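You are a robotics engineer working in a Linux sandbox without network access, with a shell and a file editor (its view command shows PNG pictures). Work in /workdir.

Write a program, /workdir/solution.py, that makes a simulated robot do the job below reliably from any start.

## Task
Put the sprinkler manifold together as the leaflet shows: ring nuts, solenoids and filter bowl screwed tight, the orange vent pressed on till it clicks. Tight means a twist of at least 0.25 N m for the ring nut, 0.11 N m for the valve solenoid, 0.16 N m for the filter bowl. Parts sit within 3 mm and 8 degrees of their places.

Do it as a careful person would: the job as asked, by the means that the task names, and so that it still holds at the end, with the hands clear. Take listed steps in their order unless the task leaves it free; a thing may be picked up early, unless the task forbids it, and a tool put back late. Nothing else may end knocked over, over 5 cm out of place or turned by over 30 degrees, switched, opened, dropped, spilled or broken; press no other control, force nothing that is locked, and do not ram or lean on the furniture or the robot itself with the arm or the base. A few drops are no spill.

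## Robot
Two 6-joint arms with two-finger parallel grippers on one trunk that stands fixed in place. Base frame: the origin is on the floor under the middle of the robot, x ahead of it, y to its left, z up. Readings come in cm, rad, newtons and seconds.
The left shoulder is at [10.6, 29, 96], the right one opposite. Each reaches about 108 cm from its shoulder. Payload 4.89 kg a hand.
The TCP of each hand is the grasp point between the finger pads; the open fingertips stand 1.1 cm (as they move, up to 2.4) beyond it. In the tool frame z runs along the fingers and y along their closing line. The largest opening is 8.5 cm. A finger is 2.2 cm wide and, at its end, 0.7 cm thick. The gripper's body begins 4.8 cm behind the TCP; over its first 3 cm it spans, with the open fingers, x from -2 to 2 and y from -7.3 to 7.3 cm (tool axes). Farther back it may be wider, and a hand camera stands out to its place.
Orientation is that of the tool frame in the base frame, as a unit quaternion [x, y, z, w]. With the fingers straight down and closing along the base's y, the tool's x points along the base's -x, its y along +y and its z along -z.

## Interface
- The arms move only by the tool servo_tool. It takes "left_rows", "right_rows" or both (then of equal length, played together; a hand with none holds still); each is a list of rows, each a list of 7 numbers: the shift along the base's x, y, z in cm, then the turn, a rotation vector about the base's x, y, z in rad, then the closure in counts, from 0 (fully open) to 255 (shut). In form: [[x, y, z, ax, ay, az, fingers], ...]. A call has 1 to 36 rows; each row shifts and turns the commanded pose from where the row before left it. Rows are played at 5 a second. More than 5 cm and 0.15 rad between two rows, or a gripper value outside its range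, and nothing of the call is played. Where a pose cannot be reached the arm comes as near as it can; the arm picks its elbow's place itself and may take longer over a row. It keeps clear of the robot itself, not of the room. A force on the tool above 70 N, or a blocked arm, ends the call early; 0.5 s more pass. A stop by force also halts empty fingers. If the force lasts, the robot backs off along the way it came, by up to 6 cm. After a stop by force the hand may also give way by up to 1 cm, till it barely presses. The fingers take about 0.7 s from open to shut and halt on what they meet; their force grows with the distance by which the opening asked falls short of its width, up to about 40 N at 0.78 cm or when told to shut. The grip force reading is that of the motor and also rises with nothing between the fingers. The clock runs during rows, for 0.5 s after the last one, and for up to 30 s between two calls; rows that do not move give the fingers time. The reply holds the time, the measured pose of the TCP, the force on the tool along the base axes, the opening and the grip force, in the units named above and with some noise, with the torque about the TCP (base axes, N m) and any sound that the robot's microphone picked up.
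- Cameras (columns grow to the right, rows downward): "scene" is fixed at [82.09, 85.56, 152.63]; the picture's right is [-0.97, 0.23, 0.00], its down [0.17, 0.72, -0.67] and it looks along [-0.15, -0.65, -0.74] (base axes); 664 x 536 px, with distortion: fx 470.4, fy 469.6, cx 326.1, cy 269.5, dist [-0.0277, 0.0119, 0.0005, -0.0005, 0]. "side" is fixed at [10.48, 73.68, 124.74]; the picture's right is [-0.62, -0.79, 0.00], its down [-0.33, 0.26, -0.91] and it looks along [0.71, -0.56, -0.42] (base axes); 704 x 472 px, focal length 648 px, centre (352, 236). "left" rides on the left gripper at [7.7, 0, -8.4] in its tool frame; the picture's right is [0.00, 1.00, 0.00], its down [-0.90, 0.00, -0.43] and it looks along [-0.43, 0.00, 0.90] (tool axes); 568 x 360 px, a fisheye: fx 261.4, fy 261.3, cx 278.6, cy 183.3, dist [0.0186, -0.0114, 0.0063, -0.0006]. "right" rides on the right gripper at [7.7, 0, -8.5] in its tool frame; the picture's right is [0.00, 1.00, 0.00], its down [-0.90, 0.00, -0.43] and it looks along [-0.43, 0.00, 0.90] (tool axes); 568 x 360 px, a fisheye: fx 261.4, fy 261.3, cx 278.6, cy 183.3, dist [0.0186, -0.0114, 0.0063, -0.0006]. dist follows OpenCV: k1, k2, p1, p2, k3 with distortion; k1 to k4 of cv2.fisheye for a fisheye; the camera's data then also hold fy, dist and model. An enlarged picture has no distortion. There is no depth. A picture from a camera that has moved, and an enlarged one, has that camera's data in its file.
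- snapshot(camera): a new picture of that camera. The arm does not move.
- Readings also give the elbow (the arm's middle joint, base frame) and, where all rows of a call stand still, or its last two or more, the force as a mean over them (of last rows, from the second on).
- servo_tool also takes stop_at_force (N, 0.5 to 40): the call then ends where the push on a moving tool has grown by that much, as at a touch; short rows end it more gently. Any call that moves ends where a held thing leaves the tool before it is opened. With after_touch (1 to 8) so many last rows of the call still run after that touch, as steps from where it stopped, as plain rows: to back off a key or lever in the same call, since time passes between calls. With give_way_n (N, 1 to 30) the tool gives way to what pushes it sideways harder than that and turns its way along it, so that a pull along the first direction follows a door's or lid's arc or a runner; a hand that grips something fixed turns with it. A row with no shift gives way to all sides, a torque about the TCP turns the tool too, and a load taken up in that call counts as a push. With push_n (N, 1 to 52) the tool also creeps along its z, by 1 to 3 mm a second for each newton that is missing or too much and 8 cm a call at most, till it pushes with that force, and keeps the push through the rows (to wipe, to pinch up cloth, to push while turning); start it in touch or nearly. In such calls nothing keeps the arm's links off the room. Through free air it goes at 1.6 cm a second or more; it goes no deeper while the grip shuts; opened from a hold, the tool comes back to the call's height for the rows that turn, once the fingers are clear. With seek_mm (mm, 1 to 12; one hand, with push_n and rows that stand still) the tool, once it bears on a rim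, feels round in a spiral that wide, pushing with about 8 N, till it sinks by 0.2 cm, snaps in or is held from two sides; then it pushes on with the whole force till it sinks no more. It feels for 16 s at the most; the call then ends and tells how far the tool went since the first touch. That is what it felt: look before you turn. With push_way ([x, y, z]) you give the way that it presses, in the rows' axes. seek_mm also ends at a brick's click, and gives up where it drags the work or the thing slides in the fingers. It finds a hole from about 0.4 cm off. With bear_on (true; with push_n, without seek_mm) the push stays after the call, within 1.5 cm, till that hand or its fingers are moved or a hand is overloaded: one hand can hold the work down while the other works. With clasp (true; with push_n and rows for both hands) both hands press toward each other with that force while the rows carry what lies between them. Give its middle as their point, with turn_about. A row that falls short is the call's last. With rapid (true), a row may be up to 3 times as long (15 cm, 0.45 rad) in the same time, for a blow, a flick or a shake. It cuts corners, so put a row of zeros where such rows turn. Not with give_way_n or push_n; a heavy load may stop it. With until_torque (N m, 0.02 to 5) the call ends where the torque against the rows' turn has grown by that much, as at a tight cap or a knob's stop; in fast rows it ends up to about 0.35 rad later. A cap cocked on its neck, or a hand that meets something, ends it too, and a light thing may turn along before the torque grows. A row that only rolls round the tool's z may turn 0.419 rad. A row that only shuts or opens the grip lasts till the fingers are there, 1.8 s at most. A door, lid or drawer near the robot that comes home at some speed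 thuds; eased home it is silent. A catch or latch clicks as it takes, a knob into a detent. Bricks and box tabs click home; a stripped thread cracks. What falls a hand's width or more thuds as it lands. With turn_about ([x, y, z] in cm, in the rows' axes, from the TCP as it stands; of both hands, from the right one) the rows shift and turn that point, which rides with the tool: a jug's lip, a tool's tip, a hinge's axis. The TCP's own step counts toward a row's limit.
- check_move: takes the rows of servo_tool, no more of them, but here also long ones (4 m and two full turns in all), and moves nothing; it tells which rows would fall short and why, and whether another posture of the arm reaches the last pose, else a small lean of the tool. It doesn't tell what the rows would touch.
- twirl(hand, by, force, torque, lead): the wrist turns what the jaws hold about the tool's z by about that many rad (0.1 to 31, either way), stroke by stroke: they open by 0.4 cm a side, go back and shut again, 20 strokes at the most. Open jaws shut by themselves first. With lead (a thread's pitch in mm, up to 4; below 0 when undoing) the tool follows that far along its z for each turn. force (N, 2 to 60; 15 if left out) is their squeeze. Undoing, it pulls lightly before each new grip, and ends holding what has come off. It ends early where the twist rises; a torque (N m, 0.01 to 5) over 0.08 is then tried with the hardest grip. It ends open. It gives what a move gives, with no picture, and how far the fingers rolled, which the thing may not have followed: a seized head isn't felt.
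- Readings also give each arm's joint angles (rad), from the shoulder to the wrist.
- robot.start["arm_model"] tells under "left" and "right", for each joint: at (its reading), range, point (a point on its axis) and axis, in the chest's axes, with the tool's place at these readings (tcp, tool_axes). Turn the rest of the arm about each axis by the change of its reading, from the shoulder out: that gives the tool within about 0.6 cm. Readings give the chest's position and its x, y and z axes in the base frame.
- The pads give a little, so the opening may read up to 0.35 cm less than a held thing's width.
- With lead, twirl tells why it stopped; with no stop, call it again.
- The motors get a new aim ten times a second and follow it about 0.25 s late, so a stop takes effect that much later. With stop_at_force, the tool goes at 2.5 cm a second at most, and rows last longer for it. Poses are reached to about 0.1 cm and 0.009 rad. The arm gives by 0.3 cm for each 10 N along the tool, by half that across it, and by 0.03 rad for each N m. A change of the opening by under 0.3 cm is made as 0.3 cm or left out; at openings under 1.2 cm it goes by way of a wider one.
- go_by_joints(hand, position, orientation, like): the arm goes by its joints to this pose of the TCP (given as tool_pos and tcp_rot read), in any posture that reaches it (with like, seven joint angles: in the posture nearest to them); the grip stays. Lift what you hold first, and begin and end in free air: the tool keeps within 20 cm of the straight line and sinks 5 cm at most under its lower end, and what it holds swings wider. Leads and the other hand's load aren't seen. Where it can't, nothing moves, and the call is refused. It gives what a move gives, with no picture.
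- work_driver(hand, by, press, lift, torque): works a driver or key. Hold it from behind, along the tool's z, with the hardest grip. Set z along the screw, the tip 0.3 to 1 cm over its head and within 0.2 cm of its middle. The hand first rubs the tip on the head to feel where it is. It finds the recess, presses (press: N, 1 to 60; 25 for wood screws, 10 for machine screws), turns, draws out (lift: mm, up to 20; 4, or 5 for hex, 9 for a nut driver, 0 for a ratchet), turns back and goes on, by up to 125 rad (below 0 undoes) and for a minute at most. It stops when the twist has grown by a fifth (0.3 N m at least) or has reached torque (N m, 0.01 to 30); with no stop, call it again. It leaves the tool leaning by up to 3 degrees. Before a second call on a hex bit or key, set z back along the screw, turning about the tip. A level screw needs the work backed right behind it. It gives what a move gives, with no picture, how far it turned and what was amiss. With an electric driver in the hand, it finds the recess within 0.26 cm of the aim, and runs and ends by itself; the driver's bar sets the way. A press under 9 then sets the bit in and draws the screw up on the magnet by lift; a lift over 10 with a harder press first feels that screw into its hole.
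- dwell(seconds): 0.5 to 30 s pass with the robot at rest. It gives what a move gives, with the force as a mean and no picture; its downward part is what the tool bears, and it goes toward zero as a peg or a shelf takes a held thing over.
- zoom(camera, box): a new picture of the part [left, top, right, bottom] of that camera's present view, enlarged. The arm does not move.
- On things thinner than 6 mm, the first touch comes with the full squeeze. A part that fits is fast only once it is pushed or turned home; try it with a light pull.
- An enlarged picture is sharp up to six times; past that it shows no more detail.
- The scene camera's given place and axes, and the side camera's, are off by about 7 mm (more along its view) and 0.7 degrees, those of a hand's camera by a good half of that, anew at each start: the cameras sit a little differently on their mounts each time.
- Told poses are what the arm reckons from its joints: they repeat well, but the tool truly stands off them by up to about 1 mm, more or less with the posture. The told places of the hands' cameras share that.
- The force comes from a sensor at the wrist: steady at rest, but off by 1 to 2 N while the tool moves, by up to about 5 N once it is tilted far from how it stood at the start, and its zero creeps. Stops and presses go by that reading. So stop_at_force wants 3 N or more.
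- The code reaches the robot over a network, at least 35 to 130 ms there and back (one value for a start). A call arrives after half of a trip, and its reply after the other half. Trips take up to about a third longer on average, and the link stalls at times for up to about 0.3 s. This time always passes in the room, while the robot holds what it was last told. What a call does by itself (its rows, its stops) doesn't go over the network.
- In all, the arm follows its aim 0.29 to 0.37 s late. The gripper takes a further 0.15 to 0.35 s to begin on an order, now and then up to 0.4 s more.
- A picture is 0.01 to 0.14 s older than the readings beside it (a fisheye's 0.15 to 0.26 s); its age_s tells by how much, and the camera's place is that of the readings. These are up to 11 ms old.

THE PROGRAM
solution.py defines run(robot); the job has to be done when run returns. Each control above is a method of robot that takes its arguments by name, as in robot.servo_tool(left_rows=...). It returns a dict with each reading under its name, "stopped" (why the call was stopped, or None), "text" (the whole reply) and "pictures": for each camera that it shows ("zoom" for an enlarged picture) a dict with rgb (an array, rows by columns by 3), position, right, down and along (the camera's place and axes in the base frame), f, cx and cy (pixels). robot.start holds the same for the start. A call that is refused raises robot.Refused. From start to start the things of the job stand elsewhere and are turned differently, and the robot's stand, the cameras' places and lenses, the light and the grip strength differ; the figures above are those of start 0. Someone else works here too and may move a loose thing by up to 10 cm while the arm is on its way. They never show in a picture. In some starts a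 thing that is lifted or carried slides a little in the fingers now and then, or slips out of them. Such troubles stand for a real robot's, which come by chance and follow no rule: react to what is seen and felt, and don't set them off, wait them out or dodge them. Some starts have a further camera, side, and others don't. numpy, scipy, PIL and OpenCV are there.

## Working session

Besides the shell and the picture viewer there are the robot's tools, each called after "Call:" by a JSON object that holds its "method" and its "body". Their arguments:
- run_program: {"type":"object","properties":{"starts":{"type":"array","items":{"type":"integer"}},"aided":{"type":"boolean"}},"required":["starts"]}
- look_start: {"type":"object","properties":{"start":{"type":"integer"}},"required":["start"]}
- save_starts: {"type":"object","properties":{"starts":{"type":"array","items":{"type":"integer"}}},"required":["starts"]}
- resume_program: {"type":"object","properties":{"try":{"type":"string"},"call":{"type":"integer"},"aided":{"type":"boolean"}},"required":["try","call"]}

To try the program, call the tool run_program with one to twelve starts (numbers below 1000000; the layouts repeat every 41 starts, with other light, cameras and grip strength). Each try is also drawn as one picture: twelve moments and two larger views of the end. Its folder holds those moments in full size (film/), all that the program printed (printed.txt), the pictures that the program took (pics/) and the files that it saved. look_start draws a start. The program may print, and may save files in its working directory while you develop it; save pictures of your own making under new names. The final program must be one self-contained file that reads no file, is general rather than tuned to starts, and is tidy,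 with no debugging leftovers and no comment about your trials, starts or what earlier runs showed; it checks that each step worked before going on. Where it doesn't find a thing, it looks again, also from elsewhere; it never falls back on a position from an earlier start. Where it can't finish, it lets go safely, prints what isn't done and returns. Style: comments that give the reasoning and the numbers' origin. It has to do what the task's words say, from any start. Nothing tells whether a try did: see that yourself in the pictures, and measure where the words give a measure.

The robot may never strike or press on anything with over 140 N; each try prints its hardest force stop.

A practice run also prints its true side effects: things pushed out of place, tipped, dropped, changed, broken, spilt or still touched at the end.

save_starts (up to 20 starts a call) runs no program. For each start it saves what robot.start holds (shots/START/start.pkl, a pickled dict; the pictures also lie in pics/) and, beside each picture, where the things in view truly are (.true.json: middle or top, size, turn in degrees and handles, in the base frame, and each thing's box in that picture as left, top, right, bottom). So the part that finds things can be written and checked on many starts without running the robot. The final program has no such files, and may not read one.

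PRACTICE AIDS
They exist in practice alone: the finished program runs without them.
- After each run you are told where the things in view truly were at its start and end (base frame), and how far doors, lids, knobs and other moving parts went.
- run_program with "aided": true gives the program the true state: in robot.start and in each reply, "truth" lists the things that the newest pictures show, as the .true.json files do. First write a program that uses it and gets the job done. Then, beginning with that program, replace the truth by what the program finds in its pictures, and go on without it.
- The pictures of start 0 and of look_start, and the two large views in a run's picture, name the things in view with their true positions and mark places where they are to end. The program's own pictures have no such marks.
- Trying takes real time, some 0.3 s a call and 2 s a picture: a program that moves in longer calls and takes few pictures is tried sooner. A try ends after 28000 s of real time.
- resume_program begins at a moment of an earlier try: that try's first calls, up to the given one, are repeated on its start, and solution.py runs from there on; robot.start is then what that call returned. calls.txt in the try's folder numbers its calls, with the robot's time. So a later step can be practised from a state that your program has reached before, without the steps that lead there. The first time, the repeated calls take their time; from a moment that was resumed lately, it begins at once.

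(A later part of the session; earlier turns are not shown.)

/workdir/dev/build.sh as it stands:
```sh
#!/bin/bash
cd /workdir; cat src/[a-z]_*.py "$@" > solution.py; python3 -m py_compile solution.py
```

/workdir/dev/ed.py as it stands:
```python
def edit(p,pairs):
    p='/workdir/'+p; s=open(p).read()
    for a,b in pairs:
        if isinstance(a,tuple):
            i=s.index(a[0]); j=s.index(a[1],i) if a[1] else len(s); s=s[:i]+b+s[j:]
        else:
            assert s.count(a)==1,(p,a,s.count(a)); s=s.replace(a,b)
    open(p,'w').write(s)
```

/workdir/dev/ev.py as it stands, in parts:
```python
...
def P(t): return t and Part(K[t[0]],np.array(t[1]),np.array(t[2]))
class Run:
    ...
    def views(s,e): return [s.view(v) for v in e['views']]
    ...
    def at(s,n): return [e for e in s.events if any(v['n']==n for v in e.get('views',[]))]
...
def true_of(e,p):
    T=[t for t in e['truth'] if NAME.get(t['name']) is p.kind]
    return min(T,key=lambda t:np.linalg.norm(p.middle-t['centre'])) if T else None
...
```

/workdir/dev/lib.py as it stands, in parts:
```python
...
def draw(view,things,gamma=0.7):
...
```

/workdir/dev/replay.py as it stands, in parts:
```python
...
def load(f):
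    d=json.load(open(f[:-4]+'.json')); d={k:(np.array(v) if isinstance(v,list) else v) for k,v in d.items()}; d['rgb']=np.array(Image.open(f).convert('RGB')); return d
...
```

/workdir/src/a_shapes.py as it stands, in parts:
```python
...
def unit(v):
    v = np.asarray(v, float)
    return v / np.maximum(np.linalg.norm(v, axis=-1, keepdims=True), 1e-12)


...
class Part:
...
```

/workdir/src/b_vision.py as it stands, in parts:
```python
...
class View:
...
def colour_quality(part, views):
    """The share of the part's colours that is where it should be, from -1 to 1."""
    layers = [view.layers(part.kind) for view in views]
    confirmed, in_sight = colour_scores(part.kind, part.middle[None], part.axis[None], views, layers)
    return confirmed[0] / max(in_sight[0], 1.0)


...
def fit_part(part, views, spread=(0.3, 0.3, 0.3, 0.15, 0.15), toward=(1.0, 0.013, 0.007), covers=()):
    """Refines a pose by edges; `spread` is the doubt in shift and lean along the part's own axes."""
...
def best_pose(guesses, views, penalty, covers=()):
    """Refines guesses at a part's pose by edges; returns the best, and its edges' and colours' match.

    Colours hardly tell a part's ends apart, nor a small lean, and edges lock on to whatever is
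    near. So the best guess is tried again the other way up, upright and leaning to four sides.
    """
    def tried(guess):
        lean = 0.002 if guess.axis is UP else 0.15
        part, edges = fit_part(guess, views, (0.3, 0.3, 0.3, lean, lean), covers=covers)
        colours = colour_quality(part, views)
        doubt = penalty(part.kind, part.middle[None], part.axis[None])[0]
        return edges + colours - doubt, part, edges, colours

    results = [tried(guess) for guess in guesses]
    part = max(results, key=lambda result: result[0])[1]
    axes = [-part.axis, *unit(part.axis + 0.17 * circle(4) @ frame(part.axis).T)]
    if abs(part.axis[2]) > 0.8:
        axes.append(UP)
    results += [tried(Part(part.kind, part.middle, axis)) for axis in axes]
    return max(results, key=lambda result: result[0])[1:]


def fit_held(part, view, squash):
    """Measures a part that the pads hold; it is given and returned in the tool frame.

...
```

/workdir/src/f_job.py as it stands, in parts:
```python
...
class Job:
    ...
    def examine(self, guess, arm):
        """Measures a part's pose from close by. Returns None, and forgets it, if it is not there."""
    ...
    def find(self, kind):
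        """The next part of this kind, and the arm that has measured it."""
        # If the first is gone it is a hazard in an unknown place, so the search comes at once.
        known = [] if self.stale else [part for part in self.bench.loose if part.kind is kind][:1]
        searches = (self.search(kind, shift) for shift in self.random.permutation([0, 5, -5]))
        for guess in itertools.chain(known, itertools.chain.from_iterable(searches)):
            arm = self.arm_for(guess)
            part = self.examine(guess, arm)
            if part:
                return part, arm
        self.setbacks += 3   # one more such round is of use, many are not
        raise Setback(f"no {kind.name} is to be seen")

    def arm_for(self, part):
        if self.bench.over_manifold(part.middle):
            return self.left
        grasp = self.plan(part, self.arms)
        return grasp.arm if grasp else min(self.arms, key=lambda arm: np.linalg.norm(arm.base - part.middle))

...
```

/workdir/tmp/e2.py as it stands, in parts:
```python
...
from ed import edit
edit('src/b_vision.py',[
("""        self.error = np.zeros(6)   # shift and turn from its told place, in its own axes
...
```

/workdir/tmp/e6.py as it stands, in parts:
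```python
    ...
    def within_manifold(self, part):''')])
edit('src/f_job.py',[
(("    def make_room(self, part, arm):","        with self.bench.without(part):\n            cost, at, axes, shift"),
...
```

Call:
{"method": "run_program", "body": {"starts": [70,111], "aided": true}}

```text
start 70: the program ran to its end; ended at 248 s after 114 calls; force stops 0; side effects: none; picture: runs/038_start70/film.png
truly, at the start (base frame, cm): sprinkler manifold middle [82.2, 18.8, 77.5], turned -7.0 degrees; valve diaphragm middle [73.4, 38.0, 76.2], turned -108.0 degrees; bonnet spring middle [91.6, 53.9, 76.3], turned -131.0 degrees; valve bonnet middle [71.2, 56.2, 76.2], turned -22.0 degrees; valve diaphragm middle [93.0, 44.6, 76.2], turned -6.0 degrees; bonnet spring middle [94.2, 37.8, 76.3], turned -3.0 degrees; valve bonnet middle [81.7, 61.4, 75.4], turned -23.0 degrees; filter screen middle [86.7, 43.6, 78.1], turned -135.0 degrees; ring nut middle [77.8, -8.4, 76.1], turned -171.0 degrees; valve solenoid middle [74.1, 2.2, 75.3], turned 85.0 degrees; ring nut middle [69.7, -18.3, 75.9], turned 28.0 degrees; valve solenoid middle [85.6, -4.0, 76.5], turned -54.0 degrees; filter bowl middle [109.0, -12.4, 76.0], turned 32.0 degrees; air vent middle [94.1, 1.6, 75.4], turned -22.0 degrees; parts board middle [84.1, 47.1, 75.0], turned -92.0 degrees; parts board middle [82.6, -11.1, 75.0], turned -91.0 degrees
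truly, at the end (base frame, cm): sprinkler manifold middle [82.1, 18.7, 77.5], turned -7.0 degrees; valve diaphragm middle [73.4, 38.0, 76.2], turned -108.0 degrees; bonnet spring middle [91.6, 53.9, 76.3], turned -131.0 degrees; valve bonnet middle [71.2, 56.2, 76.2], turned -22.0 degrees; valve diaphragm middle [93.0, 44.6, 76.2], turned -6.0 degrees; bonnet spring middle [94.2, 37.8, 76.3], turned -3.0 degrees; valve bonnet middle [81.7, 61.4, 75.4], turned -23.0 degrees; filter screen middle [86.7, 43.6, 78.1], turned -135.0 degrees; ring nut middle [77.8, -8.4, 76.1], turned -171.0 degrees; valve solenoid middle [74.1, 2.2, 75.3], turned 85.0 degrees; ring nut middle [69.7, -18.3, 75.9], turned 28.0 degrees; valve solenoid middle [85.6, -4.0, 76.5], turned -54.0 degrees; filter bowl middle [72.9, 17.4, 83.0], turned -149.0 degrees; air vent middle [94.1, 1.6, 75.4], turned -22.0 degrees
fitted 0

start 111: the program ran to its end; ended at 317 s after 148 calls; force stops 0; side effects: none; picture: runs/038_start111/film.png
truly, at the start (base frame, cm): sprinkler manifold middle [82.2, 18.8, 77.5], turned -7.0 degrees; valve diaphragm middle [73.4, 38.0, 76.2], turned -108.0 degrees; bonnet spring middle [91.6, 53.9, 76.3], turned -131.0 degrees; valve bonnet middle [71.2, 56.2, 76.2], turned -22.0 degrees; valve diaphragm middle [93.0, 44.6, 76.2], turned -6.0 degrees; bonnet spring middle [94.2, 37.8, 76.3], turned -3.0 degrees; valve bonnet middle [81.7, 61.4, 75.4], turned -23.0 degrees; filter screen middle [86.7, 43.6, 78.1], turned -135.0 degrees; ring nut middle [77.8, -8.4, 76.1], turned -171.0 degrees; valve solenoid middle [74.1, 2.2, 75.3], turned 85.0 degrees; ring nut middle [69.7, -18.3, 75.9], turned 28.0 degrees; valve solenoid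 middle [85.6, -4.0, 76.5], turned -54.0 degrees; filter bowl middle [109.0, -12.4, 76.0], turned 32.0 degrees; air vent middle [94.1, 1.6, 75.4], turned -22.0 degrees; parts board middle [82.6, -11.1, 75.0], turned -91.0 degrees
truly, at the end (base frame, cm): sprinkler manifold middle [82.2, 18.8, 77.5], turned -7.0 degrees; valve diaphragm middle [73.4, 38.0, 76.2], turned -108.0 degrees; bonnet spring middle [91.6, 53.9, 76.3], turned -131.0 degrees; valve bonnet middle [71.2, 56.2, 76.2], turned -22.0 degrees; valve diaphragm middle [93.0, 44.6, 76.2], turned -6.0 degrees; bonnet spring middle [94.2, 37.8, 76.3], turned -3.0 degrees; valve bonnet middle [81.7, 61.4, 75.4], turned -23.0 degrees; filter screen middle [86.7, 43.6, 78.1], turned -135.0 degrees; ring nut middle [77.8, -8.4, 76.1], turned -171.0 degrees; valve solenoid middle [74.1, 2.2, 75.3], turned 85.0 degrees; ring nut middle [69.7, -18.3, 75.9], turned 28.0 degrees; valve solenoid middle [85.6, -4.0, 76.5], turned -54.0 degrees; filter bowl middle [81.9, 4.9, 77.3], turned 138.0 degrees; air vent middle [94.1, 1.6, 75.4], turned -22.0 degrees
fitted 0
```

```bash
cd /workdir; for s in 70 111; do echo == $s; cut -c1-230 runs/038_start$s/log.txt | tail -n +6 | grep -v " man q\|  load e"; done
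```

```text
== 70
   117 c53 make_room
   117 c53   drag cost 38.1 at [109.17 -14.13  80.55] z [ 0.84  0.   -0.54] shift [-1.25 -2.17  0.  ]
   130 c57   ~ servo {'stop_at_force': 4} the force on the tool changed by as much as was asked; the c [] [109.24 -14.04  80.49] F [-1.1 -0.8  0.4] Mz 0.1 gap 0.0
   132 c58   ~ servo {'push_n': 6} None [] [109.26 -14.12  80.42] F [ 0.4 -1.7  5.6] Mz 0.14 gap 0.0
   135 c59   ~ servo {'push_n': 6} None [] [107.9  -16.27  80.48] F [-2.1  0.1  6.1] Mz 0.05 gap 0.0
   151 c72 examine filter bowl right OK [105.92 -15.37  75.92] tilt 89 e0.33 c0.69 err (array([ 0.62, -0.17, -0.08]), 94)  pic25
   151 c72 pick right ROUGH hand tilt 30 held [1.55 0.   1.82] lean -90 w3.75
   161 c76   pre e0.20 c0.59 d [-0.02 -0.01 -0.  ] err (array([ 0.62, -0.17, -0.08]), 94) gap 4.35 pic28
   171 c81 set_down
   190 c86   ~ servo {'stop_at_force': 4} the force on the tool changed by as much as was asked; the c [] [65.05  3.1  79.47] F [-1.6 -1.1  0.3] Mz 0.18 gap 3.55
   190 c86   lowered [66.01  3.01 77.79] low -0.06 rest 5.65 tilt 21
   207 c96 examine filter bowl left OK [64.62  2.85 77.37] tilt 0 e0.80 c0.77 err (array([ 0.12, -0.15,  0.07]), 0)  pic30
   207 c96 pick left SEAT hand tilt 0 held [0.   0.   2.62] lean 0 w3.75
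   214 c100   pre e0.94 c0.67 d [ 0.04 -0.02 -0.06] err (array([ 0.12, -0.15,  0.07]), 0) gap 4.93 pic33
   241 c110   ~ servo {'stop_at_force': 4} the force on the tool changed by as much as was asked; the c [] [72.93 17.43 85.54] F [-2.2  0.1  0. ] Mz 0.01 gap 3.68
   241 c110   lowered [73.   17.37 82.96] low 5.63 rest 5.65 tilt 0
   248 c114 end; cpu 45 MB 355 1 2 fitted 0
== 111
   122 c51   drag cost 23.4 at [109.26 -15.    80.62] z [ 0.69  0.19 -0.7 ] shift [-0.65 -2.41  0.  ]
   137 c56   ~ servo {'stop_at_force': 4} the force on the tool changed by as much as was asked; the c [] [109.21 -15.04  80.67] F [-2.   0.7  0.6] Mz -0.1 gap 0.0
   138 c57   ~ servo {'push_n': 6} None [] [109.29 -15.    80.63] F [-1.5  0.4  5.7] Mz -0.15 gap 0.0
   142 c58   ~ servo {'push_n': 6} None [] [108.55 -17.43  80.29] F [-2.   0.7  3.9] Mz -0.12 gap 0.0
   162 c71 examine filter bowl right OK [107.59 -14.03  75.93] tilt 94 e0.44 c0.74 err (array([ 0.39, -0.13, -0.07]), 94)  pic22
   162 c71 make_room
   162 c71   drag cost 15.1 at [108.64 -16.43  80.62] z [ 0.69  0.19 -0.7 ] shift [-1.77 -1.77  0.  ]
   172 c75   ~ servo {'stop_at_force': 4} the force on the tool changed by as much as was asked; the c [] [108.53 -16.44  80.63] F [-1.   0.6  0.2] Mz -0.09 gap 0.0
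   174 c76   ~ servo {'push_n': 6} None [] [108.62 -16.49  80.57] F [-0.6 -0.7  6.1] Mz -0.11 gap 0.0
   178 c77   ~ servo {'push_n': 6} None [] [106.69 -18.13  80.54] F [-1.8  1.5  4.4] Mz -0.14 gap 0.0
   194 c90 examine filter bowl right OK [106.74 -14.47  76.03] tilt 92 e0.47 c0.72 err (array([0.34, 0.03, 0.03]), 94)  pic25
   194 c90 make_room
   194 c90   drag cost 13.9 at [107.74 -16.62  80.65] z [ 0.72  0.   -0.7 ] shift [-2.41 -0.65  0.  ]
   204 c94   ~ servo {'stop_at_force': 4} the force on the tool changed by as much as was asked; the c [] [107.66 -16.64  80.66] F [-1.9  0.5 -1.1] Mz -0.04 gap 0.0
   205 c95   ~ servo {'push_n': 6} None [] [107.75 -16.69  80.55] F [-1.2 -0.4  6. ] Mz -0.14 gap 0.0
   209 c96   ~ servo {'push_n': 6} None [] [105.23 -17.34  80.62] F [-1.3 -1.   4.8] Mz -0.1 gap 0.0
   224 c108 examine filter bowl right OK [105.02 -14.28  76.01] tilt 93 e0.87 c0.70 err (array([0.12, 0.02, 0.01]), 94)  pic28
   224 c108 pick right stage hand tilt 30 held [-0.55  0.    1.24] lean 180 w6.7
   231 c112   pre e0.97 c0.74 d [ 0.   -0.01  0.03] err (array([0.12, 0.02, 0.01]), 94) gap 7.8 pic31
   240 c116 set_down
   254 c120   ~ servo {'stop_at_force': 4} the force on the tool changed by as much as was asked; the c [] [81.54  4.5  77.3 ] F [ 0.5 -0.1  1.2] Mz 0.01 gap 6.64
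   254 c120   lowered [81.05  5.04 76.21] low 0.21 rest 5.65 tilt 90
   273 c130 examine filter bowl left OK [81.66  4.74 75.94] tilt 95 e0.83 c0.85 err (array([ 0.16,  0.14, -0.06]), 94)  pic33
   273 c130 pick left stage hand tilt 35 held [1.34 0.   2.6 ] lean -60 w3.75
   284 c134   pre e0.92 c0.81 d [-0.02  0.04 -0.04] err (array([ 0.16,  0.14, -0.06]), 94) gap 4.93 pic36
   293 c138 set_down
   309 c144   ~ servo {'stop_at_force': 4} the force on the tool changed by as much as was asked; the c [] [80.48  5.33 79.61] F [ 1.9 -2.6  2. ] Mz 0.27 gap 3.68
   309 c144   lowered [82.02  5.01 77.4 ] low 0.17 rest 5.65 tilt 0
   317 c148 end; cpu 48 MB 360 1 2 fitted 0
```

```bash
cd /workdir/dev; cat > t70.py <<'E'
from ev import *
ims=[]
for st,n in ((70,25),(111,22)):
    R=Run(38,st); e=R.at(n)[0]; vs=R.views(e); p=P(e['r'][0]); t=true_of(e['after'],p)
    print([ (v.told_at.round(1),v.told_axes[:,2].round(2),round(v.focal)) for v in vs],t['centre'],p.middle,p.axis)
    ims.append(np.hstack([cv2.resize(draw(v,[p]),(400,400)) for v in vs]))
    for v in vs:
        q,ee=fit_part(p,[v]); print('  single',q.middle-t['centre'],round(ee,2))
    q,ee=fit_part(Part(p.kind,np.array(t['centre'])+0.,unit(p.axis*[1,1,0]-[0,0,.07])),vs); print('  from truth',q.middle-t['centre'],q.axis,round(ee,2),colour_quality(q,vs))
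cv2.imwrite('/workdir/tmp/m.png',np.vstack(ims))
E
python3 t70.py
```

```text
[(array([89.4, -3.9, 83.4]), array([ 0.94, -0.12, -0.32]), 902), (array([ 87.9, -16.8,  83.4]), array([ 0.94, -0.12, -0.33]), 902), (array([ 92.4, -10.9,  91.4]), array([ 0.94, -0.12, -0.32]), 808)] [105.3, -15.2, 76.0] [105.92 -15.37  75.92] [-0.66  0.75  0.01]
  single [ 0.55 -0.15 -0.05] 0.24
  single [ 0.52 -0.18 -0.06] 0.52
  single [ 0.66 -0.19 -0.13] 0.26
  from truth [ 0.03 -0.06 -0.02] [-0.64  0.76 -0.07] 0.4 0.5636155211909625
[(array([90.1, -5.5, 82.5]), array([ 0.94, -0.14, -0.32]), 897), (array([ 88.3, -18.5,  82.4]), array([ 0.94, -0.14, -0.32]), 895), (array([ 92.8, -12.6,  90.6]), array([ 0.94, -0.14, -0.32]), 809)] [107.2, -13.9, 76.0] [107.59 -14.03  75.93] [-0.54  0.84 -0.06]
  single [ 0.19 -0.03 -0.03] 0.88
  single [ 0.31 -0.12  0.  ] 0.48
  single [ 0.26 -0.07 -0.1 ] 0.62
  from truth [ 0.11  0.   -0.  ] [-0.54  0.84 -0.06] 0.86 0.6474534847943648
```

View /workdir/tmp/m.png

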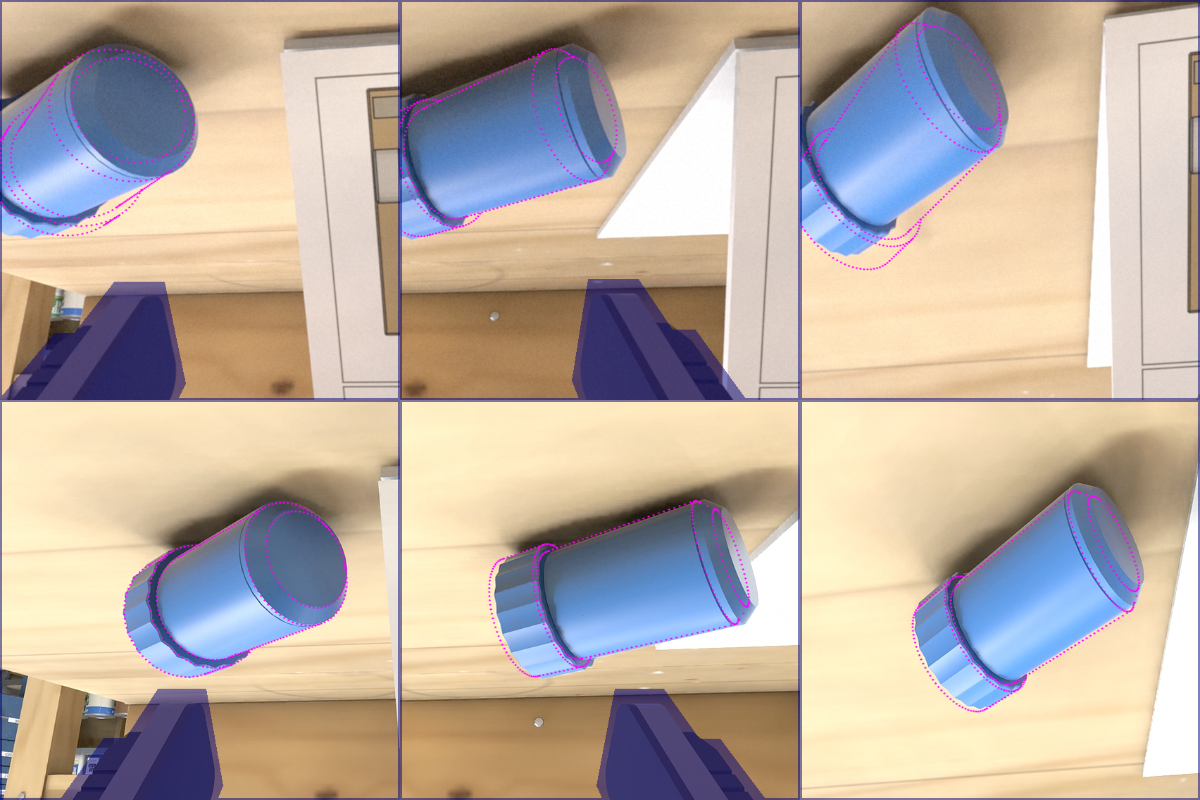

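```bash
cd /workdir; cp -r src src_bak_0305; cat dev/t_ex.py; cd dev; cat > t70b.py <<'E'
from ev import *
for st,n in ((70,25),(111,22),(111,25)):
    R=Run(38,st); e=R.at(n)[0]; vs=R.views(e); p=P(e['r'][0]); t=true_of(e['after'],p); q=p
    for i in range(4):
        q,ee=fit_part(q,vs); print(st,n,i,q.middle-t['centre'],round(ee,2),round(colour_quality(q,vs),2))
    sight=unit(p.middle-vs[0].told_at)
    for d in (-.6,-.3,.3):
        q,ee=fit_part(Part(p.kind,p.middle+d*sight,p.axis),vs); print('   shift',d,q.middle-t['centre'],round(ee,2),round(colour_quality(q,vs),2))
E
python3 t70b.py
```

```text
from ev import *
import sys,re
class A:
    def park(s): pass
    def look_closely(s,*a): return s.v
LAST={}
_bp=best_pose
def one(d):
    import lib
    run,start=map(int,re.findall(r'(\d+)_start(\d+)',d)[0]); out=[]
    try: R=Run(run,start)
    except Exception as x: return out
    def bp(*a,**k): LAST['r']=r=_bp(*a,**k); return r
    lib.best_pose=bp
    for i,e in enumerate(R.of('examine')):
        old=P(e['r'][0]); t=true_of(e['after'],old)
        if t is not None and np.linalg.norm(np.array(t['centre'])-P(e['guess']).middle)>4.5: t=None
        good=t is not None and np.linalg.norm(old.middle-t['centre'])<.4 and t['tilt']<100 and e['r'][1]>.6
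        if good and i%5: continue
        if t is None and i%3: continue
        J=Job.__new__(Job); J.bench=R.bench(e); J.bench.origin,J.bench.yaw=e['after']['origin'],e['after']['yaw']; J.bench.update(); J.left=J.right=a=A(); a.v=R.views(e); J.random=np.random.default_rng(0); J.follow_manifold=lambda *a:None
        r=J.examine(P(e['guess']),a); p,ed,c=LAST['r']
        was=any(np.allclose(x[1],old.middle) for x in e['after']['loose'][:1])
        def err(p):
            if t is None: return 9,0
            dt=abs(np.degrees(angle_between(p.axis,UP))-t['tilt'])
            if p.kind.either_way_up: dt=min(dt,abs(180-np.degrees(angle_between(p.axis,UP))-t['tilt']))
            return round(float(np.linalg.norm(p.middle-t['centre'])),2),round(dt)
        out.append(dict(id=f"{run}:{start}:{e['views'][0]['n']} {p.kind.name}",tilt=t and t['tilt'],old=(was,*err(old),round(e['r'][1],2),round(float(e['r'][2]),2)),new=(bool(r),*err(p),round(ed,2),round(float(c),2))))
    return out
def verdict(r,x):
    ok=x[1]<.5 and x[2]<15
    return ('right' if ok else 'WRONG') if x[0] else ('missed' if r['tilt'] is not None else 'none')
if __name__=='__main__':
    ds=[d for d in sorted(glob.glob('/workdir/runs/0*_start*')) if int(os.path.basename(d)[:3]) in map(int,sys.argv[1:]) and os.path.exists(d+'/log.pkl')]
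    rows=sum(Pool(2).map(one,ds,1),[]); pickle.dump(rows,open('/workdir/tmp/ex.pkl','wb'))
    import collections; print(collections.Counter((verdict(r,r['old']),verdict(r,r['new'])) for r in rows))
    for r in rows:
        a,b=verdict(r,r['old']),verdict(r,r['new'])
        if a!=b or b=='WRONG' : print(r['id'],r['tilt'],a,r['old'][1:],b,r['new'][1:])
70 25 0 [ 0.58 -0.17 -0.07] 0.32 0.7
70 25 1 [ 0.55 -0.17 -0.06] 0.34 0.7
70 25 2 [ 0.52 -0.17 -0.06] 0.34 0.71
70 25 3 [ 0.5  -0.16 -0.06] 0.34 0.71
   shift -0.6 [0.23 0.09 0.04] 0.35 0.63
   shift -0.3 [ 0.41 -0.02 -0.04] 0.36 0.66
   shift 0.3 [ 0.76 -0.28 -0.11] 0.28 0.71
111 22 0 [ 0.3  -0.09 -0.06] 0.51 0.71
111 22 1 [ 0.11  0.   -0.  ] 0.86 0.65
111 22 2 [ 0.11  0.   -0.  ] 0.86 0.65
111 22 3 [ 0.11  0.   -0.  ] 0.86 0.65
   shift -0.6 [ 0.11  0.   -0.  ] 0.87 0.65
   shift -0.3 [ 0.11  0.   -0.  ] 0.86 0.65
   shift 0.3 [ 0.46 -0.18 -0.1 ] 0.45 0.73
111 25 0 [0.14 0.01 0.02] 0.85 0.68
111 25 1 [0.13 0.01 0.03] 0.84 0.68
111 25 2 [0.13 0.01 0.03] 0.84 0.68
111 25 3 [0.13 0.01 0.03] 0.84 0.68
   shift -0.6 [-0.09  0.02  0.18] 0.38 0.58
   shift -0.3 [0.13 0.   0.03] 0.84 0.68
   shift 0.3 [ 0.5  -0.01 -0.12] 0.46 0.73
```

```bash
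cd /workdir; python3 - <<'E'
import sys; sys.path.insert(0,'dev')
from ed import edit
edit('src/b_vision.py',[
('''    results += [tried(Part(part.kind, part.middle, axis)) for axis in axes]
''','''    results += [tried(Part(part.kind, part.middle, axis)) for axis in axes]
    # A fit stays near its guess, so the best one is let go on from where it ended.
    results.append(max(results, key=lambda result: result[0]))
    for _ in range(3):
        results.append(tried(results[-1][1]))
''')])
edit('src/f_job.py',[
('''            part = self.examine(guess, arm)
            if part:
                return part, arm
''','''            part = self.examine(guess, arm)
            if part and np.linalg.norm(part.middle - guess.middle) > 2.2:   # more than the pictures' margin
                arm = self.arm_for(part)
                part = self.examine(part, arm)
            if part:
                return part, arm
''')])
E
awk 'length>120{print FILENAME": "FNR}' src/*.py; cd dev; time OMP_NUM_THREADS=1 python3 t_ex.py 33 35 38 2>&1 | tail -20; python3 - <<'E'
import pickle,numpy as np
r=pickle.load(open('/workdir/tmp/ex.pkl','rb')); g=[x for x in r if x['old'][0] and x['new'][0] and x['tilt'] is not None]
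for k in('old','new'): a=np.array([x[k][1:] for x in g],float); print(k,len(g),a.mean(0).round(3),np.percentile(a[:,0],[50,90,99]),np.percentile(a[:,1],[50,90,99]))
print([ (x['id'],x['old'],x['new']) for x in g if x['new'][1]>x['old'][1]+.12])
print('phantoms',sorted([(x['new'][3],x['new'][4],x['id']) for x in r if x['tilt'] is None])[-6:])
E
```

```text
Counter({('right', 'right'): 166, ('none', 'none'): 30, ('missed', 'missed'): 10, ('missed', 'right'): 6, ('WRONG', 'WRONG'): 4, ('WRONG', 'right'): 4, ('right', 'WRONG'): 3, ('WRONG', 'missed'): 2})
33:164:63 spring 90 WRONG (0.59, 30, 0.57, 0.36) WRONG (0.38, 19, 0.62, 0.31)
33:166:124 spring 90 WRONG (0.18, 21, 0.55, 0.53) right (0.17, 2, 0.55, 0.52)
33:166:127 spring 90 right (0.39, 12, 0.55, 0.58) WRONG (0.55, 7, 0.66, 0.55)
33:166:130 spring 90 right (0.37, 12, 0.52, 0.6) WRONG (0.44, 60, 0.55, 0.61)
33:166:439 filter screen 18 missed (0.64, 12, 0.42, 0.44) right (0.45, 7, 0.52, 0.52)
33:174:86 bonnet 180 WRONG (1.12, 180, 0.51, 0.64) right (0.17, 1, 0.78, 0.74)
33:174:100 bonnet 180 missed (1.01, 154, 0.46, 0.62) right (0.18, 1, 0.74, 0.73)
33:174:150 ring nut 180 missed (0.43, 13, 0.4, 0.52) right (0.2, 1, 0.62, 0.43)
33:174:153 ring nut 180 missed (0.44, 13, 0.42, 0.52) right (0.14, 1, 0.6, 0.42)
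33:174:194 ring nut 180 WRONG (1.31, 145, 0.3, 0.43) right (0.27, 1, 0.68, 0.8)
33:174:212 ring nut 180 WRONG (0.44, 180, 0.41, 0.59) WRONG (0.38, 180, 0.45, 0.62)
33:174:218 ring nut 180 WRONG (0.26, 180, 0.47, 0.65) missed (0.21, 1, 0.72, 0.74)
33:174:221 ring nut 180 WRONG (0.79, 180, 0.34, 0.46) missed (0.12, 1, 0.69, 0.75)
33:174:254 ring nut 14 missed (1.74, 95, 0.24, 0.21) right (0.16, 0, 0.73, 0.91)
33:180:193 ring nut 180 missed (0.56, 170, 0.28, 0.33) right (0.22, 1, 0.56, 0.35)
33:185:51 spring 31 right (0.19, 4, 0.64, 0.68) WRONG (0.28, 18, 0.59, 0.73)
38:111:19 filter bowl 94 WRONG (0.53, 0, 0.51, 0.68) right (0.19, 0, 0.88, 0.6)
38:70:22 filter bowl 94 WRONG (1.0, 16, 0.34, 0.67) WRONG (0.91, 4, 0.39, 0.6)
38:70:25 filter bowl 94 WRONG (0.65, 5, 0.33, 0.69) WRONG (0.57, 6, 0.35, 0.7)
old 177 [0.207 3.797 0.749 0.751] [0.18   0.28   1.0288] [  0.    2.  153.4]
new 177 [0.186 1.814 0.771 0.754] [0.17   0.25   0.5548] [ 0.    1.   28.84]
[('33:166:127 spring', (True, 0.39, 12, 0.55, 0.58), (True, 0.55, 7, 0.66, 0.55))]
phantoms [(0.4, -0.74, '35:207:41 diaphragm'), (0.43, 0.49, '33:164:210 spring'), (0.44, -1.0, '35:207:102 bonnet'), (0.48, -1.0, '35:210:71 bonnet'), (0.49, -1.0, '33:169:158 bonnet'), (0.52, 0.54, '33:164:194 spring')]
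real	4m33.808s
user	8m56.387s
sys	0m0.890s
```

```bash
cd /workdir; grep -h " cal " runs/038_start*/log.txt runs/035_start*/log.txt | grep right | cut -c1-200; head -7 runs/038_start70/log.txt | cut -c1-200
```

```text
    81 c41 cal right (array([82.27, 18.76, 73.98]), np.float64(6.15392413666607), 0.5909011363983154) [-1.84 -0.28 -3.85 -6.5  -3.78  0.17] [-1.6  -0.61 -0.25]
    77 c41 cal right (array([82.08, 18.68, 74.04]), np.float64(6.151416051597392), 0.5787633657455444) [ 4.95  3.21 -0.52  0.04 -1.73  2.2 ] [-0.17 -0.82 -0.85]
    76 c41 cal right (array([81.16, 21.56, 74.09]), np.float64(3.4048138165704436), 0.6031078100204468) [-1.8   2.67  0.67  6.65  0.3   5.33] [ 0.02 -0.58 -0.77]
    84 c44 cal right (array([78.23, 19.01, 74.02]), np.float64(5.970205299942539), 0.600035548210144) [ 0.2   0.33  1.17  1.42  0.11 -3.85] [-0.01 -0.89 -0.35]
    83 c41 cal right (array([77.87, 14.16, 74.05]), np.float64(4.966146812521251), 0.5206533670425415) [-4.84 -1.64  5.88  2.66  3.1  -2.46] [-0.66  1.01 -0.67]
    91 c41 cal right (array([81.52, 17.94, 73.98]), np.float64(4.750119005841876), 0.5690153241157532) [-1.29  2.72  6.89  3.57 -1.28 -1.18] [-0.35 -0.85 -0.27]
    81 c41 cal right (array([81.43, 18.53, 74.02]), np.float64(4.759208736021651), 0.5670890808105469) [-5.87  0.85 -0.71  7.39  1.66  4.27] [-0.75  0.91 -0.29]
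    79 c41 cal right (array([79.92, 17.45, 73.98]), np.float64(2.895947476707513), 0.5803737044334412) [ 2.02  1.32 -3.29 -0.88  4.75  2.41] [-1.21 -0.64 -0.6 ]
    79 c41 cal right (array([80.7 , 19.68, 74.05]), np.float64(5.751609702554891), 0.5877467393875122) [ 1.06  5.47 10.28 -4.71 -0.34 -5.33] [-0.88 -1.3  -0.48]
    82 c41 cal right (array([81.73, 14.58, 74.02]), np.float64(3.3385310807961504), 0.5991512537002563) [  0.43  -2.13 -11.44   2.16   4.62  -4.38] [ 0.3   1.13 -0.62]
    52 c28 cal left (array([82.23, 18.65, 73.97]), np.float64(6.1530193774310264), 0.5847182869911194) [ 4.06 -0.25  0.76 -1.93  1.93 -5.59] [-1.1  -1.04 -0.07]
    77 c41 cal right (array([82.08, 18.68, 74.04]), np.float64(6.151416051597392), 0.5787633657455444) [ 4.95  3.21 -0.52  0.04 -1.73  2.2 ] [-0.17 -0.82 -0.85]
    77 c41 parts dia(73,38) bon(71,56) bon(82,61) dia(93,44) spr(94,38) spr(92,54) nut(70,-18) scr(87,43) nut(78,-9) bow(109,-13) ven(94,1) bow(106,-12) sol(74,2) sol(86,-4) spr(96,14)
   110 c47 examine filter bowl right OK [108.98 -12.48  76.1 ] tilt 93 e0.76 c0.71 err (array([-0.02, -0.08,  0.1 ]), 94)  pic19
   117 c53 examine filter bowl right OK [108.35 -12.9   76.57] tilt 78 e0.34 c0.67 err (array([-0.65, -0.5 ,  0.57]), 94)  pic22
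   117 c53 make_room
   117 c53   drag cost 38.1 at [109.17 -14.13  80.55] z [ 0.84  0.   -0.54] shift [-1.25 -2.17  0.  ]
```

```bash
cd /workdir; dev/build.sh; grep -c harness solution.py; tail -8 solution.py; md5sum solution.py; cp solution.py solution_v2_0308.py; ls runs | grep -c "start152$"
```

```text
0


def run(robot):
    job = Job(robot)
    done = job.assemble()
    job.finish()
    undone = [kind.name for kind in LEAFLET_ORDER for _ in job.missing(kind)]
    print("The manifold is put together." if done else f"Not fitted: {', '.join(undone)}.")
67df9e5ac5e638a2e440a6f844422d2a  solution.py
0
```

Call:
{"method": "run_program", "body": {"starts": [35,36,37,38,39,40,1013]}}

```text
start 35: the program ran to its end; ended at 1876 s after 794 calls; force stops 0; side effects: none; picture: runs/039_start35/film.png
truly, at the start (base frame, cm): sprinkler manifold middle [80.7, 23.0, 77.5], turned 25.0 degrees; valve diaphragm middle [84.1, 45.0, 76.2], turned 16.0 degrees; bonnet spring middle [89.8, 52.6, 76.3], turned 88.0 degrees; valve bonnet middle [74.1, 65.4, 76.0], turned 150.0 degrees; valve diaphragm middle [93.8, 45.5, 76.2], turned -126.0 degrees; bonnet spring middle [89.5, 39.3, 75.1], turned 109.0 degrees; valve bonnet middle [94.2, 59.6, 76.6], turned 34.0 degrees; filter screen middle [80.1, 61.5, 78.1], turned -163.0 degrees; ring nut middle [70.3, -2.4, 75.9], turned -118.0 degrees; valve solenoid middle [82.8, 5.3, 76.5], turned 72.0 degrees; ring nut middle [75.5, -15.7, 76.1], turned -89.0 degrees; valve solenoid middle [87.3, -14.2, 76.5], turned -38.0 degrees; filter bowl middle [99.8, -12.7, 76.0], turned -84.0 degrees; air vent middle [93.1, -8.5, 76.8], turned 1.0 degrees; parts board middle [83.0, -5.5, 75.0], turned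 -90.0 degrees; parts board middle [83.6, 51.9, 75.0], turned -95.0 degrees
truly, at the end (base frame, cm): sprinkler manifold middle [80.6, 22.9, 77.5], turned 25.0 degrees; valve diaphragm middle [81.6, 20.8, 80.1], turned 6.0 degrees; bonnet spring middle [81.5, 20.8, 80.6], turned 36.0 degrees; valve bonnet middle [81.7, 20.8, 80.9], turned 37.0 degrees; valve diaphragm middle [89.7, 24.5, 80.1], turned -141.0 degrees; bonnet spring middle [89.7, 24.6, 80.6], turned 18.0 degrees; valve bonnet middle [89.8, 24.6, 80.9], turned 28.0 degrees; filter screen middle [73.5, 16.9, 81.9], turned 144.0 degrees; ring nut middle [81.6, 20.8, 80.1], turned -104.0 degrees; valve solenoid middle [78.9, 26.7, 81.4], turned -128.0 degrees; ring nut middle [89.8, 24.6, 80.1], turned -67.0 degrees; valve solenoid middle [87.0, 30.5, 81.4], turned -135.0 degrees; filter bowl middle [73.5, 17.0, 82.4], turned 155.0 degrees; air vent middle [70.7, 22.9, 80.6], turned -28.0 degrees
bonnet: the part slipped out of the fingers
bonnet: the part slipped out of the fingers
The manifold is put together.

start 36: the program ran to its end; ended at 2061 s after 899 calls; force stops 0; side effects: none; picture: runs/039_start36/film.png
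truly, at the start (base frame, cm): sprinkler manifold middle [80.3, 14.9, 77.5], turned 5.0 degrees; valve diaphragm middle [74.1, 37.6, 76.2], turned 169.0 degrees; bonnet spring middle [95.0, 60.9, 75.1], turned -125.0 degrees; valve bonnet middle [74.1, 61.4, 75.4], turned 58.0 degrees; valve diaphragm middle [89.3, 34.0, 75.6], turned -90.0 degrees; bonnet spring middle [98.3, 35.8, 75.1], turned 128.0 degrees; valve bonnet middle [83.0, 53.0, 76.6], turned 43.0 degrees; filter screen middle [76.6, 49.7, 78.1], turned -29.0 degrees; ring nut middle [87.9, -14.3, 76.1], turned 47.0 degrees; valve solenoid middle [79.0, 5.6, 75.3], turned -79.0 degrees; ring nut middle [70.0, -18.3, 75.8], turned 104.0 degrees; valve solenoid middle [86.0, -6.4, 76.5], turned 47.0 degrees; filter bowl middle [96.3, -17.4, 76.7], turned -17.0 degrees; air vent middle [96.6, -2.3, 75.5], turned -89.0 degrees; parts board middle [83.0, 46.5, 75.0], turned -90.0 degrees; parts board middle [83.0, -10.5, 75.0], turned -90.0 degrees
truly, at the end (base frame, cm): sprinkler manifold middle [80.2, 14.9, 77.5], turned 5.0 degrees; valve diaphragm middle [80.4, 12.5, 80.1], turned 138.0 degrees; bonnet spring middle [80.4, 12.5, 80.6], turned 160.0 degrees; valve bonnet middle [80.5, 12.5, 80.9], turned 63.0 degrees; valve diaphragm middle [89.3, 13.3, 80.1], turned -102.0 degrees; bonnet spring middle [89.3, 13.2, 80.6], turned 114.0 degrees; valve bonnet middle [89.4, 13.3, 80.9], turned 14.0 degrees; filter screen middle [71.5, 11.7, 81.9], turned -59.0 degrees; ring nut middle [89.4, 13.3, 80.1], turned 54.0 degrees; valve solenoid middle [79.9, 19.1, 81.4], turned 119.0 degrees; ring nut middle [80.4, 12.5, 80.1], turned 125.0 degrees; valve solenoid middle [88.8, 19.9, 81.4], turned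 17.0 degrees; filter bowl middle [71.5, 11.7, 82.4], turned -26.0 degrees; air vent middle [70.9, 18.3, 80.6], turned 21.0 degrees
spring: the spring is not where it was
bonnet: the part slipped out of the fingers
The manifold is put together.

start 37: the program ran to its end; ended at 1847 s after 787 calls; force stops 0; side effects: none; picture: runs/039_start37/film.png
truly, at the start (base frame, cm): sprinkler manifold middle [79.9, 18.5, 77.5], turned 30.0 degrees; valve diaphragm middle [69.8, 37.6, 75.7], turned 38.0 degrees; bonnet spring middle [73.4, 43.1, 76.3], turned -51.0 degrees; valve bonnet middle [73.5, 56.1, 76.6], turned 5.0 degrees; valve diaphragm middle [94.7, 35.8, 76.2], turned 39.0 degrees; bonnet spring middle [99.7, 42.0, 75.1], turned -154.0 degrees; valve bonnet middle [93.2, 59.0, 76.0], turned 41.0 degrees; filter screen middle [83.7, 56.4, 78.1], turned -41.0 degrees; ring nut middle [71.7, -5.8, 76.1], turned -139.0 degrees; valve solenoid middle [80.8, -3.7, 76.5], turned -127.0 degrees; ring nut middle [72.2, -20.3, 76.1], turned 174.0 degrees; valve solenoid middle [85.0, -13.6, 76.5], turned 169.0 degrees; filter bowl middle [94.4, -15.7, 77.0], turned 66.0 degrees; air vent middle [92.9, -5.6, 76.8], turned -25.0 degrees; parts board middle [83.0, 46.5, 75.0], turned -90.0 degrees
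truly, at the end (base frame, cm): sprinkler manifold middle [79.6, 18.5, 77.5], turned 29.0 degrees; valve diaphragm middle [80.8, 16.4, 80.1], turned 7.0 degrees; bonnet spring middle [88.6, 20.8, 80.6], turned -67.0 degrees; valve bonnet middle [80.8, 16.4, 80.9], turned -41.0 degrees; valve diaphragm middle [88.6, 20.9, 80.1], turned 32.0 degrees; bonnet spring middle [80.7, 16.5, 80.6], turned 176.0 degrees; valve bonnet middle [88.6, 20.8, 80.9], turned -1.0 degrees; filter screen middle [73.0, 12.1, 81.9], turned -71.0 degrees; ring nut middle [88.6, 20.9, 80.1], turned -116.0 degrees; valve solenoid middle [85.4, 26.6, 81.4], turned -55.0 degrees; ring nut middle [80.8, 16.4, 80.1], turned -179.0 degrees; valve solenoid middle [77.6, 22.2, 81.4], turned -10.0 degrees; filter bowl middle [73.0, 12.0, 82.4], turned -69.0 degrees; air vent middle [69.7, 17.8, 80.6], turned -52.0 degrees
diaphragm: the diaphragm is not where it was
solenoid: the part slipped out of the fingers
The manifold is put together.

start 38: the program ran to its end; ended at 1841 s after 776 calls; force stops 0; side effects: none; picture: runs/039_start38/film.png
truly, at the start (base frame, cm): sprinkler manifold middle [79.8, 13.0, 77.5], turned -92.0 degrees; valve diaphragm middle [70.1, 41.4, 75.8], turned -103.0 degrees; bonnet spring middle [68.8, 36.4, 74.8], turned -89.0 degrees; valve bonnet middle [72.0, 55.0, 75.4], turned 82.0 degrees; valve diaphragm middle [90.1, 36.9, 76.2], turned 21.0 degrees; bonnet spring middle [98.3, 33.6, 75.1], turned 56.0 degrees; valve bonnet middle [84.8, 45.4, 76.6], turned 82.0 degrees; filter screen middle [80.1, 51.3, 78.1], turned 28.0 degrees; ring nut middle [75.4, -13.3, 76.1], turned -17.0 degrees; valve solenoid middle [85.8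, -9.4, 76.5], turned 103.0 degrees; ring nut middle [79.1, -23.9, 76.1], turned -175.0 degrees; valve solenoid middle [109.9, -27.3, 75.3], turned 180.0 degrees; filter bowl middle [90.7, -21.5, 78.5], turned -90.0 degrees; air vent middle [96.2, -9.3, 75.6], turned 6.0 degrees; parts board middle [83.0, 41.5, 75.0], turned -90.0 degrees; parts board middle [82.6, -15.9, 75.0], turned -90.0 degrees
truly, at the end (base frame, cm): sprinkler manifold middle [79.6, 13.1, 77.5], turned -94.0 degrees; valve diaphragm middle [76.6, 4.3, 80.1], turned -136.0 degrees; bonnet spring middle [76.6, 4.3, 80.6], turned -63.0 degrees; valve bonnet middle [77.2, 13.3, 80.9], turned -39.0 degrees; valve diaphragm middle [77.2, 13.3, 80.1], turned 5.0 degrees; bonnet spring middle [77.2, 13.2, 80.6], turned 39.0 degrees; valve bonnet middle [76.6, 4.3, 80.9], turned 81.0 degrees; filter screen middle [77.8, 22.3, 81.9], turned 13.0 degrees; ring nut middle [77.2, 13.3, 80.1], turned -12.0 degrees; valve solenoid middle [83.8, 12.8, 81.4], turned -160.0 degrees; ring nut middle [76.6, 4.3, 80.1], turned 175.0 degrees; valve solenoid middle [83.1, 3.8, 81.4], turned -129.0 degrees; filter bowl middle [77.8, 22.2, 82.4], turned -40.0 degrees; air vent middle [84.4, 21.8, 80.6], turned 49.0 degrees
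The manifold is put together.

start 39: the program ran to its end; ended at 1787 s after 773 calls; force stops 0; side effects: none; picture: runs/039_start39/film.png
truly, at the start (base frame, cm): sprinkler manifold middle [78.7, 13.4, 77.5], turned 26.0 degrees; valve diaphragm middle [72.0, 29.5, 75.9], turned 68.0 degrees; bonnet spring middle [69.4, 39.9, 74.8], turned -93.0 degrees; valve bonnet middle [73.7, 50.3, 76.6], turned 100.0 degrees; valve diaphragm middle [95.8, 39.5, 75.9], turned -75.0 degrees; bonnet spring middle [98.5, 31.4, 75.1], turned 159.0 degrees; valve bonnet middle [76.6, 37.3, 76.6], turned 147.0 degrees; filter screen middle [90.3, 55.8, 76.9], turned 66.0 degrees; ring nut middle [76.5, -6.9, 76.1], turned 19.0 degrees; valve solenoid middle [74.6, -18.5, 76.5], turned -173.0 degrees; ring nut middle [78.3, -25.9, 75.9], turned -153.0 degrees; valve solenoid middle [86.0, -17.6, 76.5], turned -48.0 degrees; filter bowl middle [93.1, -21.4, 78.5], turned -96.0 degrees; air vent middle [95.3, -12.6, 76.8], turned 40.0 degrees
truly, at the end (base frame, cm): sprinkler manifold middle [78.4, 13.7, 77.5], turned 25.0 degrees; valve diaphragm middle [79.4, 11.5, 80.1], turned 59.0 degrees; bonnet spring middle [87.6, 15.3, 80.6], turned 149.0 degrees; valve bonnet middle [79.4, 11.5, 80.9], turned 69.0 degrees; valve diaphragm middle [87.5, 15.4, 80.1], turned -20.0 degrees; bonnet spring middle [79.4, 11.5, 80.6], turned 145.0 degrees; valve bonnet middle [87.5, 15.4, 80.9], turned 131.0 degrees; filter screen middle [71.3, 7.7, 81.9], turned 36.0 degrees; ring nut middle [79.4, 11.5, 80.1], turned 21.0 degrees; valve solenoid middle [76.6, 17.5, 81.4], turned -70.0 degrees; ring nut middle [87.5, 15.4, 80.1], turned -50.0 degrees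; valve solenoid middle [84.7, 21.4, 81.4], turned -63.0 degrees; filter bowl middle [71.3, 7.7, 82.4], turned -57.0 degrees; air vent middle [68.4, 13.6, 80.6], turned 55.0 degrees
The manifold is put together.

start 40: the program ran to its end; ended at 1693 s after 710 calls; force stops 0; side effects: none; picture: runs/039_start40/film.png
truly, at the start (base frame, cm): sprinkler manifold middle [78.0, 18.8, 77.5], turned -94.0 degrees; valve diaphragm middle [81.0, 38.6, 76.2], turned -162.0 degrees; bonnet spring middle [72.2, 56.0, 76.3], turned -105.0 degrees; valve bonnet middle [80.0, 59.8, 75.6], turned -55.0 degrees; valve diaphragm middle [97.3, 37.9, 75.0], turned -123.0 degrees; bonnet spring middle [89.6, 34.0, 75.1], turned -121.0 degrees; valve bonnet middle [88.4, 57.2, 76.6], turned -95.0 degrees; filter screen middle [74.7, 50.3, 78.1], turned -55.0 degrees; ring nut middle [70.5, -1.0, 75.7], turned -91.0 degrees; valve solenoid middle [88.8, -19.4, 76.5], turned 59.0 degrees; ring nut middle [73.0, -19.8, 76.1], turned 150.0 degrees; valve solenoid middle [76.7, -7.8, 76.5], turned -140.0 degrees; filter bowl middle [97.9, -16.1, 76.0], turned -155.0 degrees; air vent middle [97.1, -7.6, 75.4], turned -88.0 degrees; parts board middle [82.1, -11.2, 75.0], turned -91.0 degrees
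truly, at the end (base frame, cm): sprinkler manifold middle [77.8, 18.8, 77.5], turned -95.0 degrees; valve diaphragm middle [75.4, 19.0, 80.1], turned 168.0 degrees; bonnet spring middle [74.7, 10.0, 80.6], turned 150.0 degrees; valve bonnet middle [75.4, 18.9, 80.9], turned -100.0 degrees; valve diaphragm middle [74.6, 10.0, 80.1], turned -138.0 degrees; bonnet spring middle [75.3, 18.9, 80.6], turned 134.0 degrees; valve bonnet middle [74.7, 10.0, 80.9], turned -126.0 degrees; filter screen middle [76.1, 28.0, 81.9], turned -70.0 degrees; ring nut middle [74.6, 10.0, 80.1], turned -132.0 degrees; valve solenoid middle [81.2, 9.5, 81.4], turned -43.0 degrees; ring nut middle [75.4, 19.0, 80.1], turned 156.0 degrees; valve solenoid middle [81.9, 18.5, 81.4], turned 150.0 degrees; filter bowl middle [76.1, 28.0, 82.4], turned -7.0 degrees; air vent middle [82.7, 27.4, 80.6], turned 74.0 degrees
The manifold is put together.

start 1013: the program ran to its end; ended at 1811 s after 798 calls; force stops 0; side effects: none; picture: runs/039_start1013/film.png
truly, at the start (base frame, cm): sprinkler manifold middle [82.2, 18.8, 77.5], turned -7.0 degrees; valve diaphragm middle [73.4, 38.0, 76.2], turned -108.0 degrees; bonnet spring middle [91.6, 53.9, 76.3], turned -131.0 degrees; valve bonnet middle [71.2, 56.2, 76.2], turned -22.0 degrees; valve diaphragm middle [93.0, 44.6, 76.2], turned -6.0 degrees; bonnet spring middle [94.2, 37.8, 76.3], turned -3.0 degrees; valve bonnet middle [81.7, 61.4, 75.4], turned -23.0 degrees; filter screen middle [86.7, 43.6, 78.1], turned -135.0 degrees; ring nut middle [77.8, -8.4, 76.1], turned -171.0 degrees; valve solenoid middle [74.1, 2.2, 75.3], turned 85.0 degrees; ring nut middle [69.7, -18.3, 75.9], turned 28.0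 degrees; valve solenoid middle [85.6, -4.0, 76.5], turned -54.0 degrees; filter bowl middle [109.0, -12.4, 76.0], turned 32.0 degrees; air vent middle [94.1, 1.6, 75.4], turned -22.0 degrees; parts board middle [82.6, -11.1, 75.0], turned -91.0 degrees
truly, at the end (base frame, cm): sprinkler manifold middle [81.9, 18.8, 77.5], turned -8.0 degrees; valve diaphragm middle [81.5, 16.4, 80.1], turned -137.0 degrees; bonnet spring middle [90.5, 15.2, 80.6], turned -162.0 degrees; valve bonnet middle [90.5, 15.2, 80.9], turned -62.0 degrees; valve diaphragm middle [90.5, 15.2, 80.1], turned -21.0 degrees; bonnet spring middle [81.5, 16.3, 80.6], turned -19.0 degrees; valve bonnet middle [81.6, 16.3, 80.9], turned -68.0 degrees; filter screen middle [72.7, 17.6, 81.9], turned -166.0 degrees; ring nut middle [90.5, 15.2, 80.1], turned -147.0 degrees; valve solenoid middle [91.4, 21.7, 81.4], turned -158.0 degrees; ring nut middle [81.6, 16.4, 80.1], turned 50.0 degrees; valve solenoid middle [82.5, 22.9, 81.4], turned -61.0 degrees; filter bowl middle [72.6, 17.6, 82.4], turned 21.0 degrees; air vent middle [73.5, 24.2, 80.6], turned 140.0 degrees
The manifold is put together.
```

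```bash
cd /workdir; md5sum solution.py
```

```text
67df9e5ac5e638a2e440a6f844422d2a  solution.py
```

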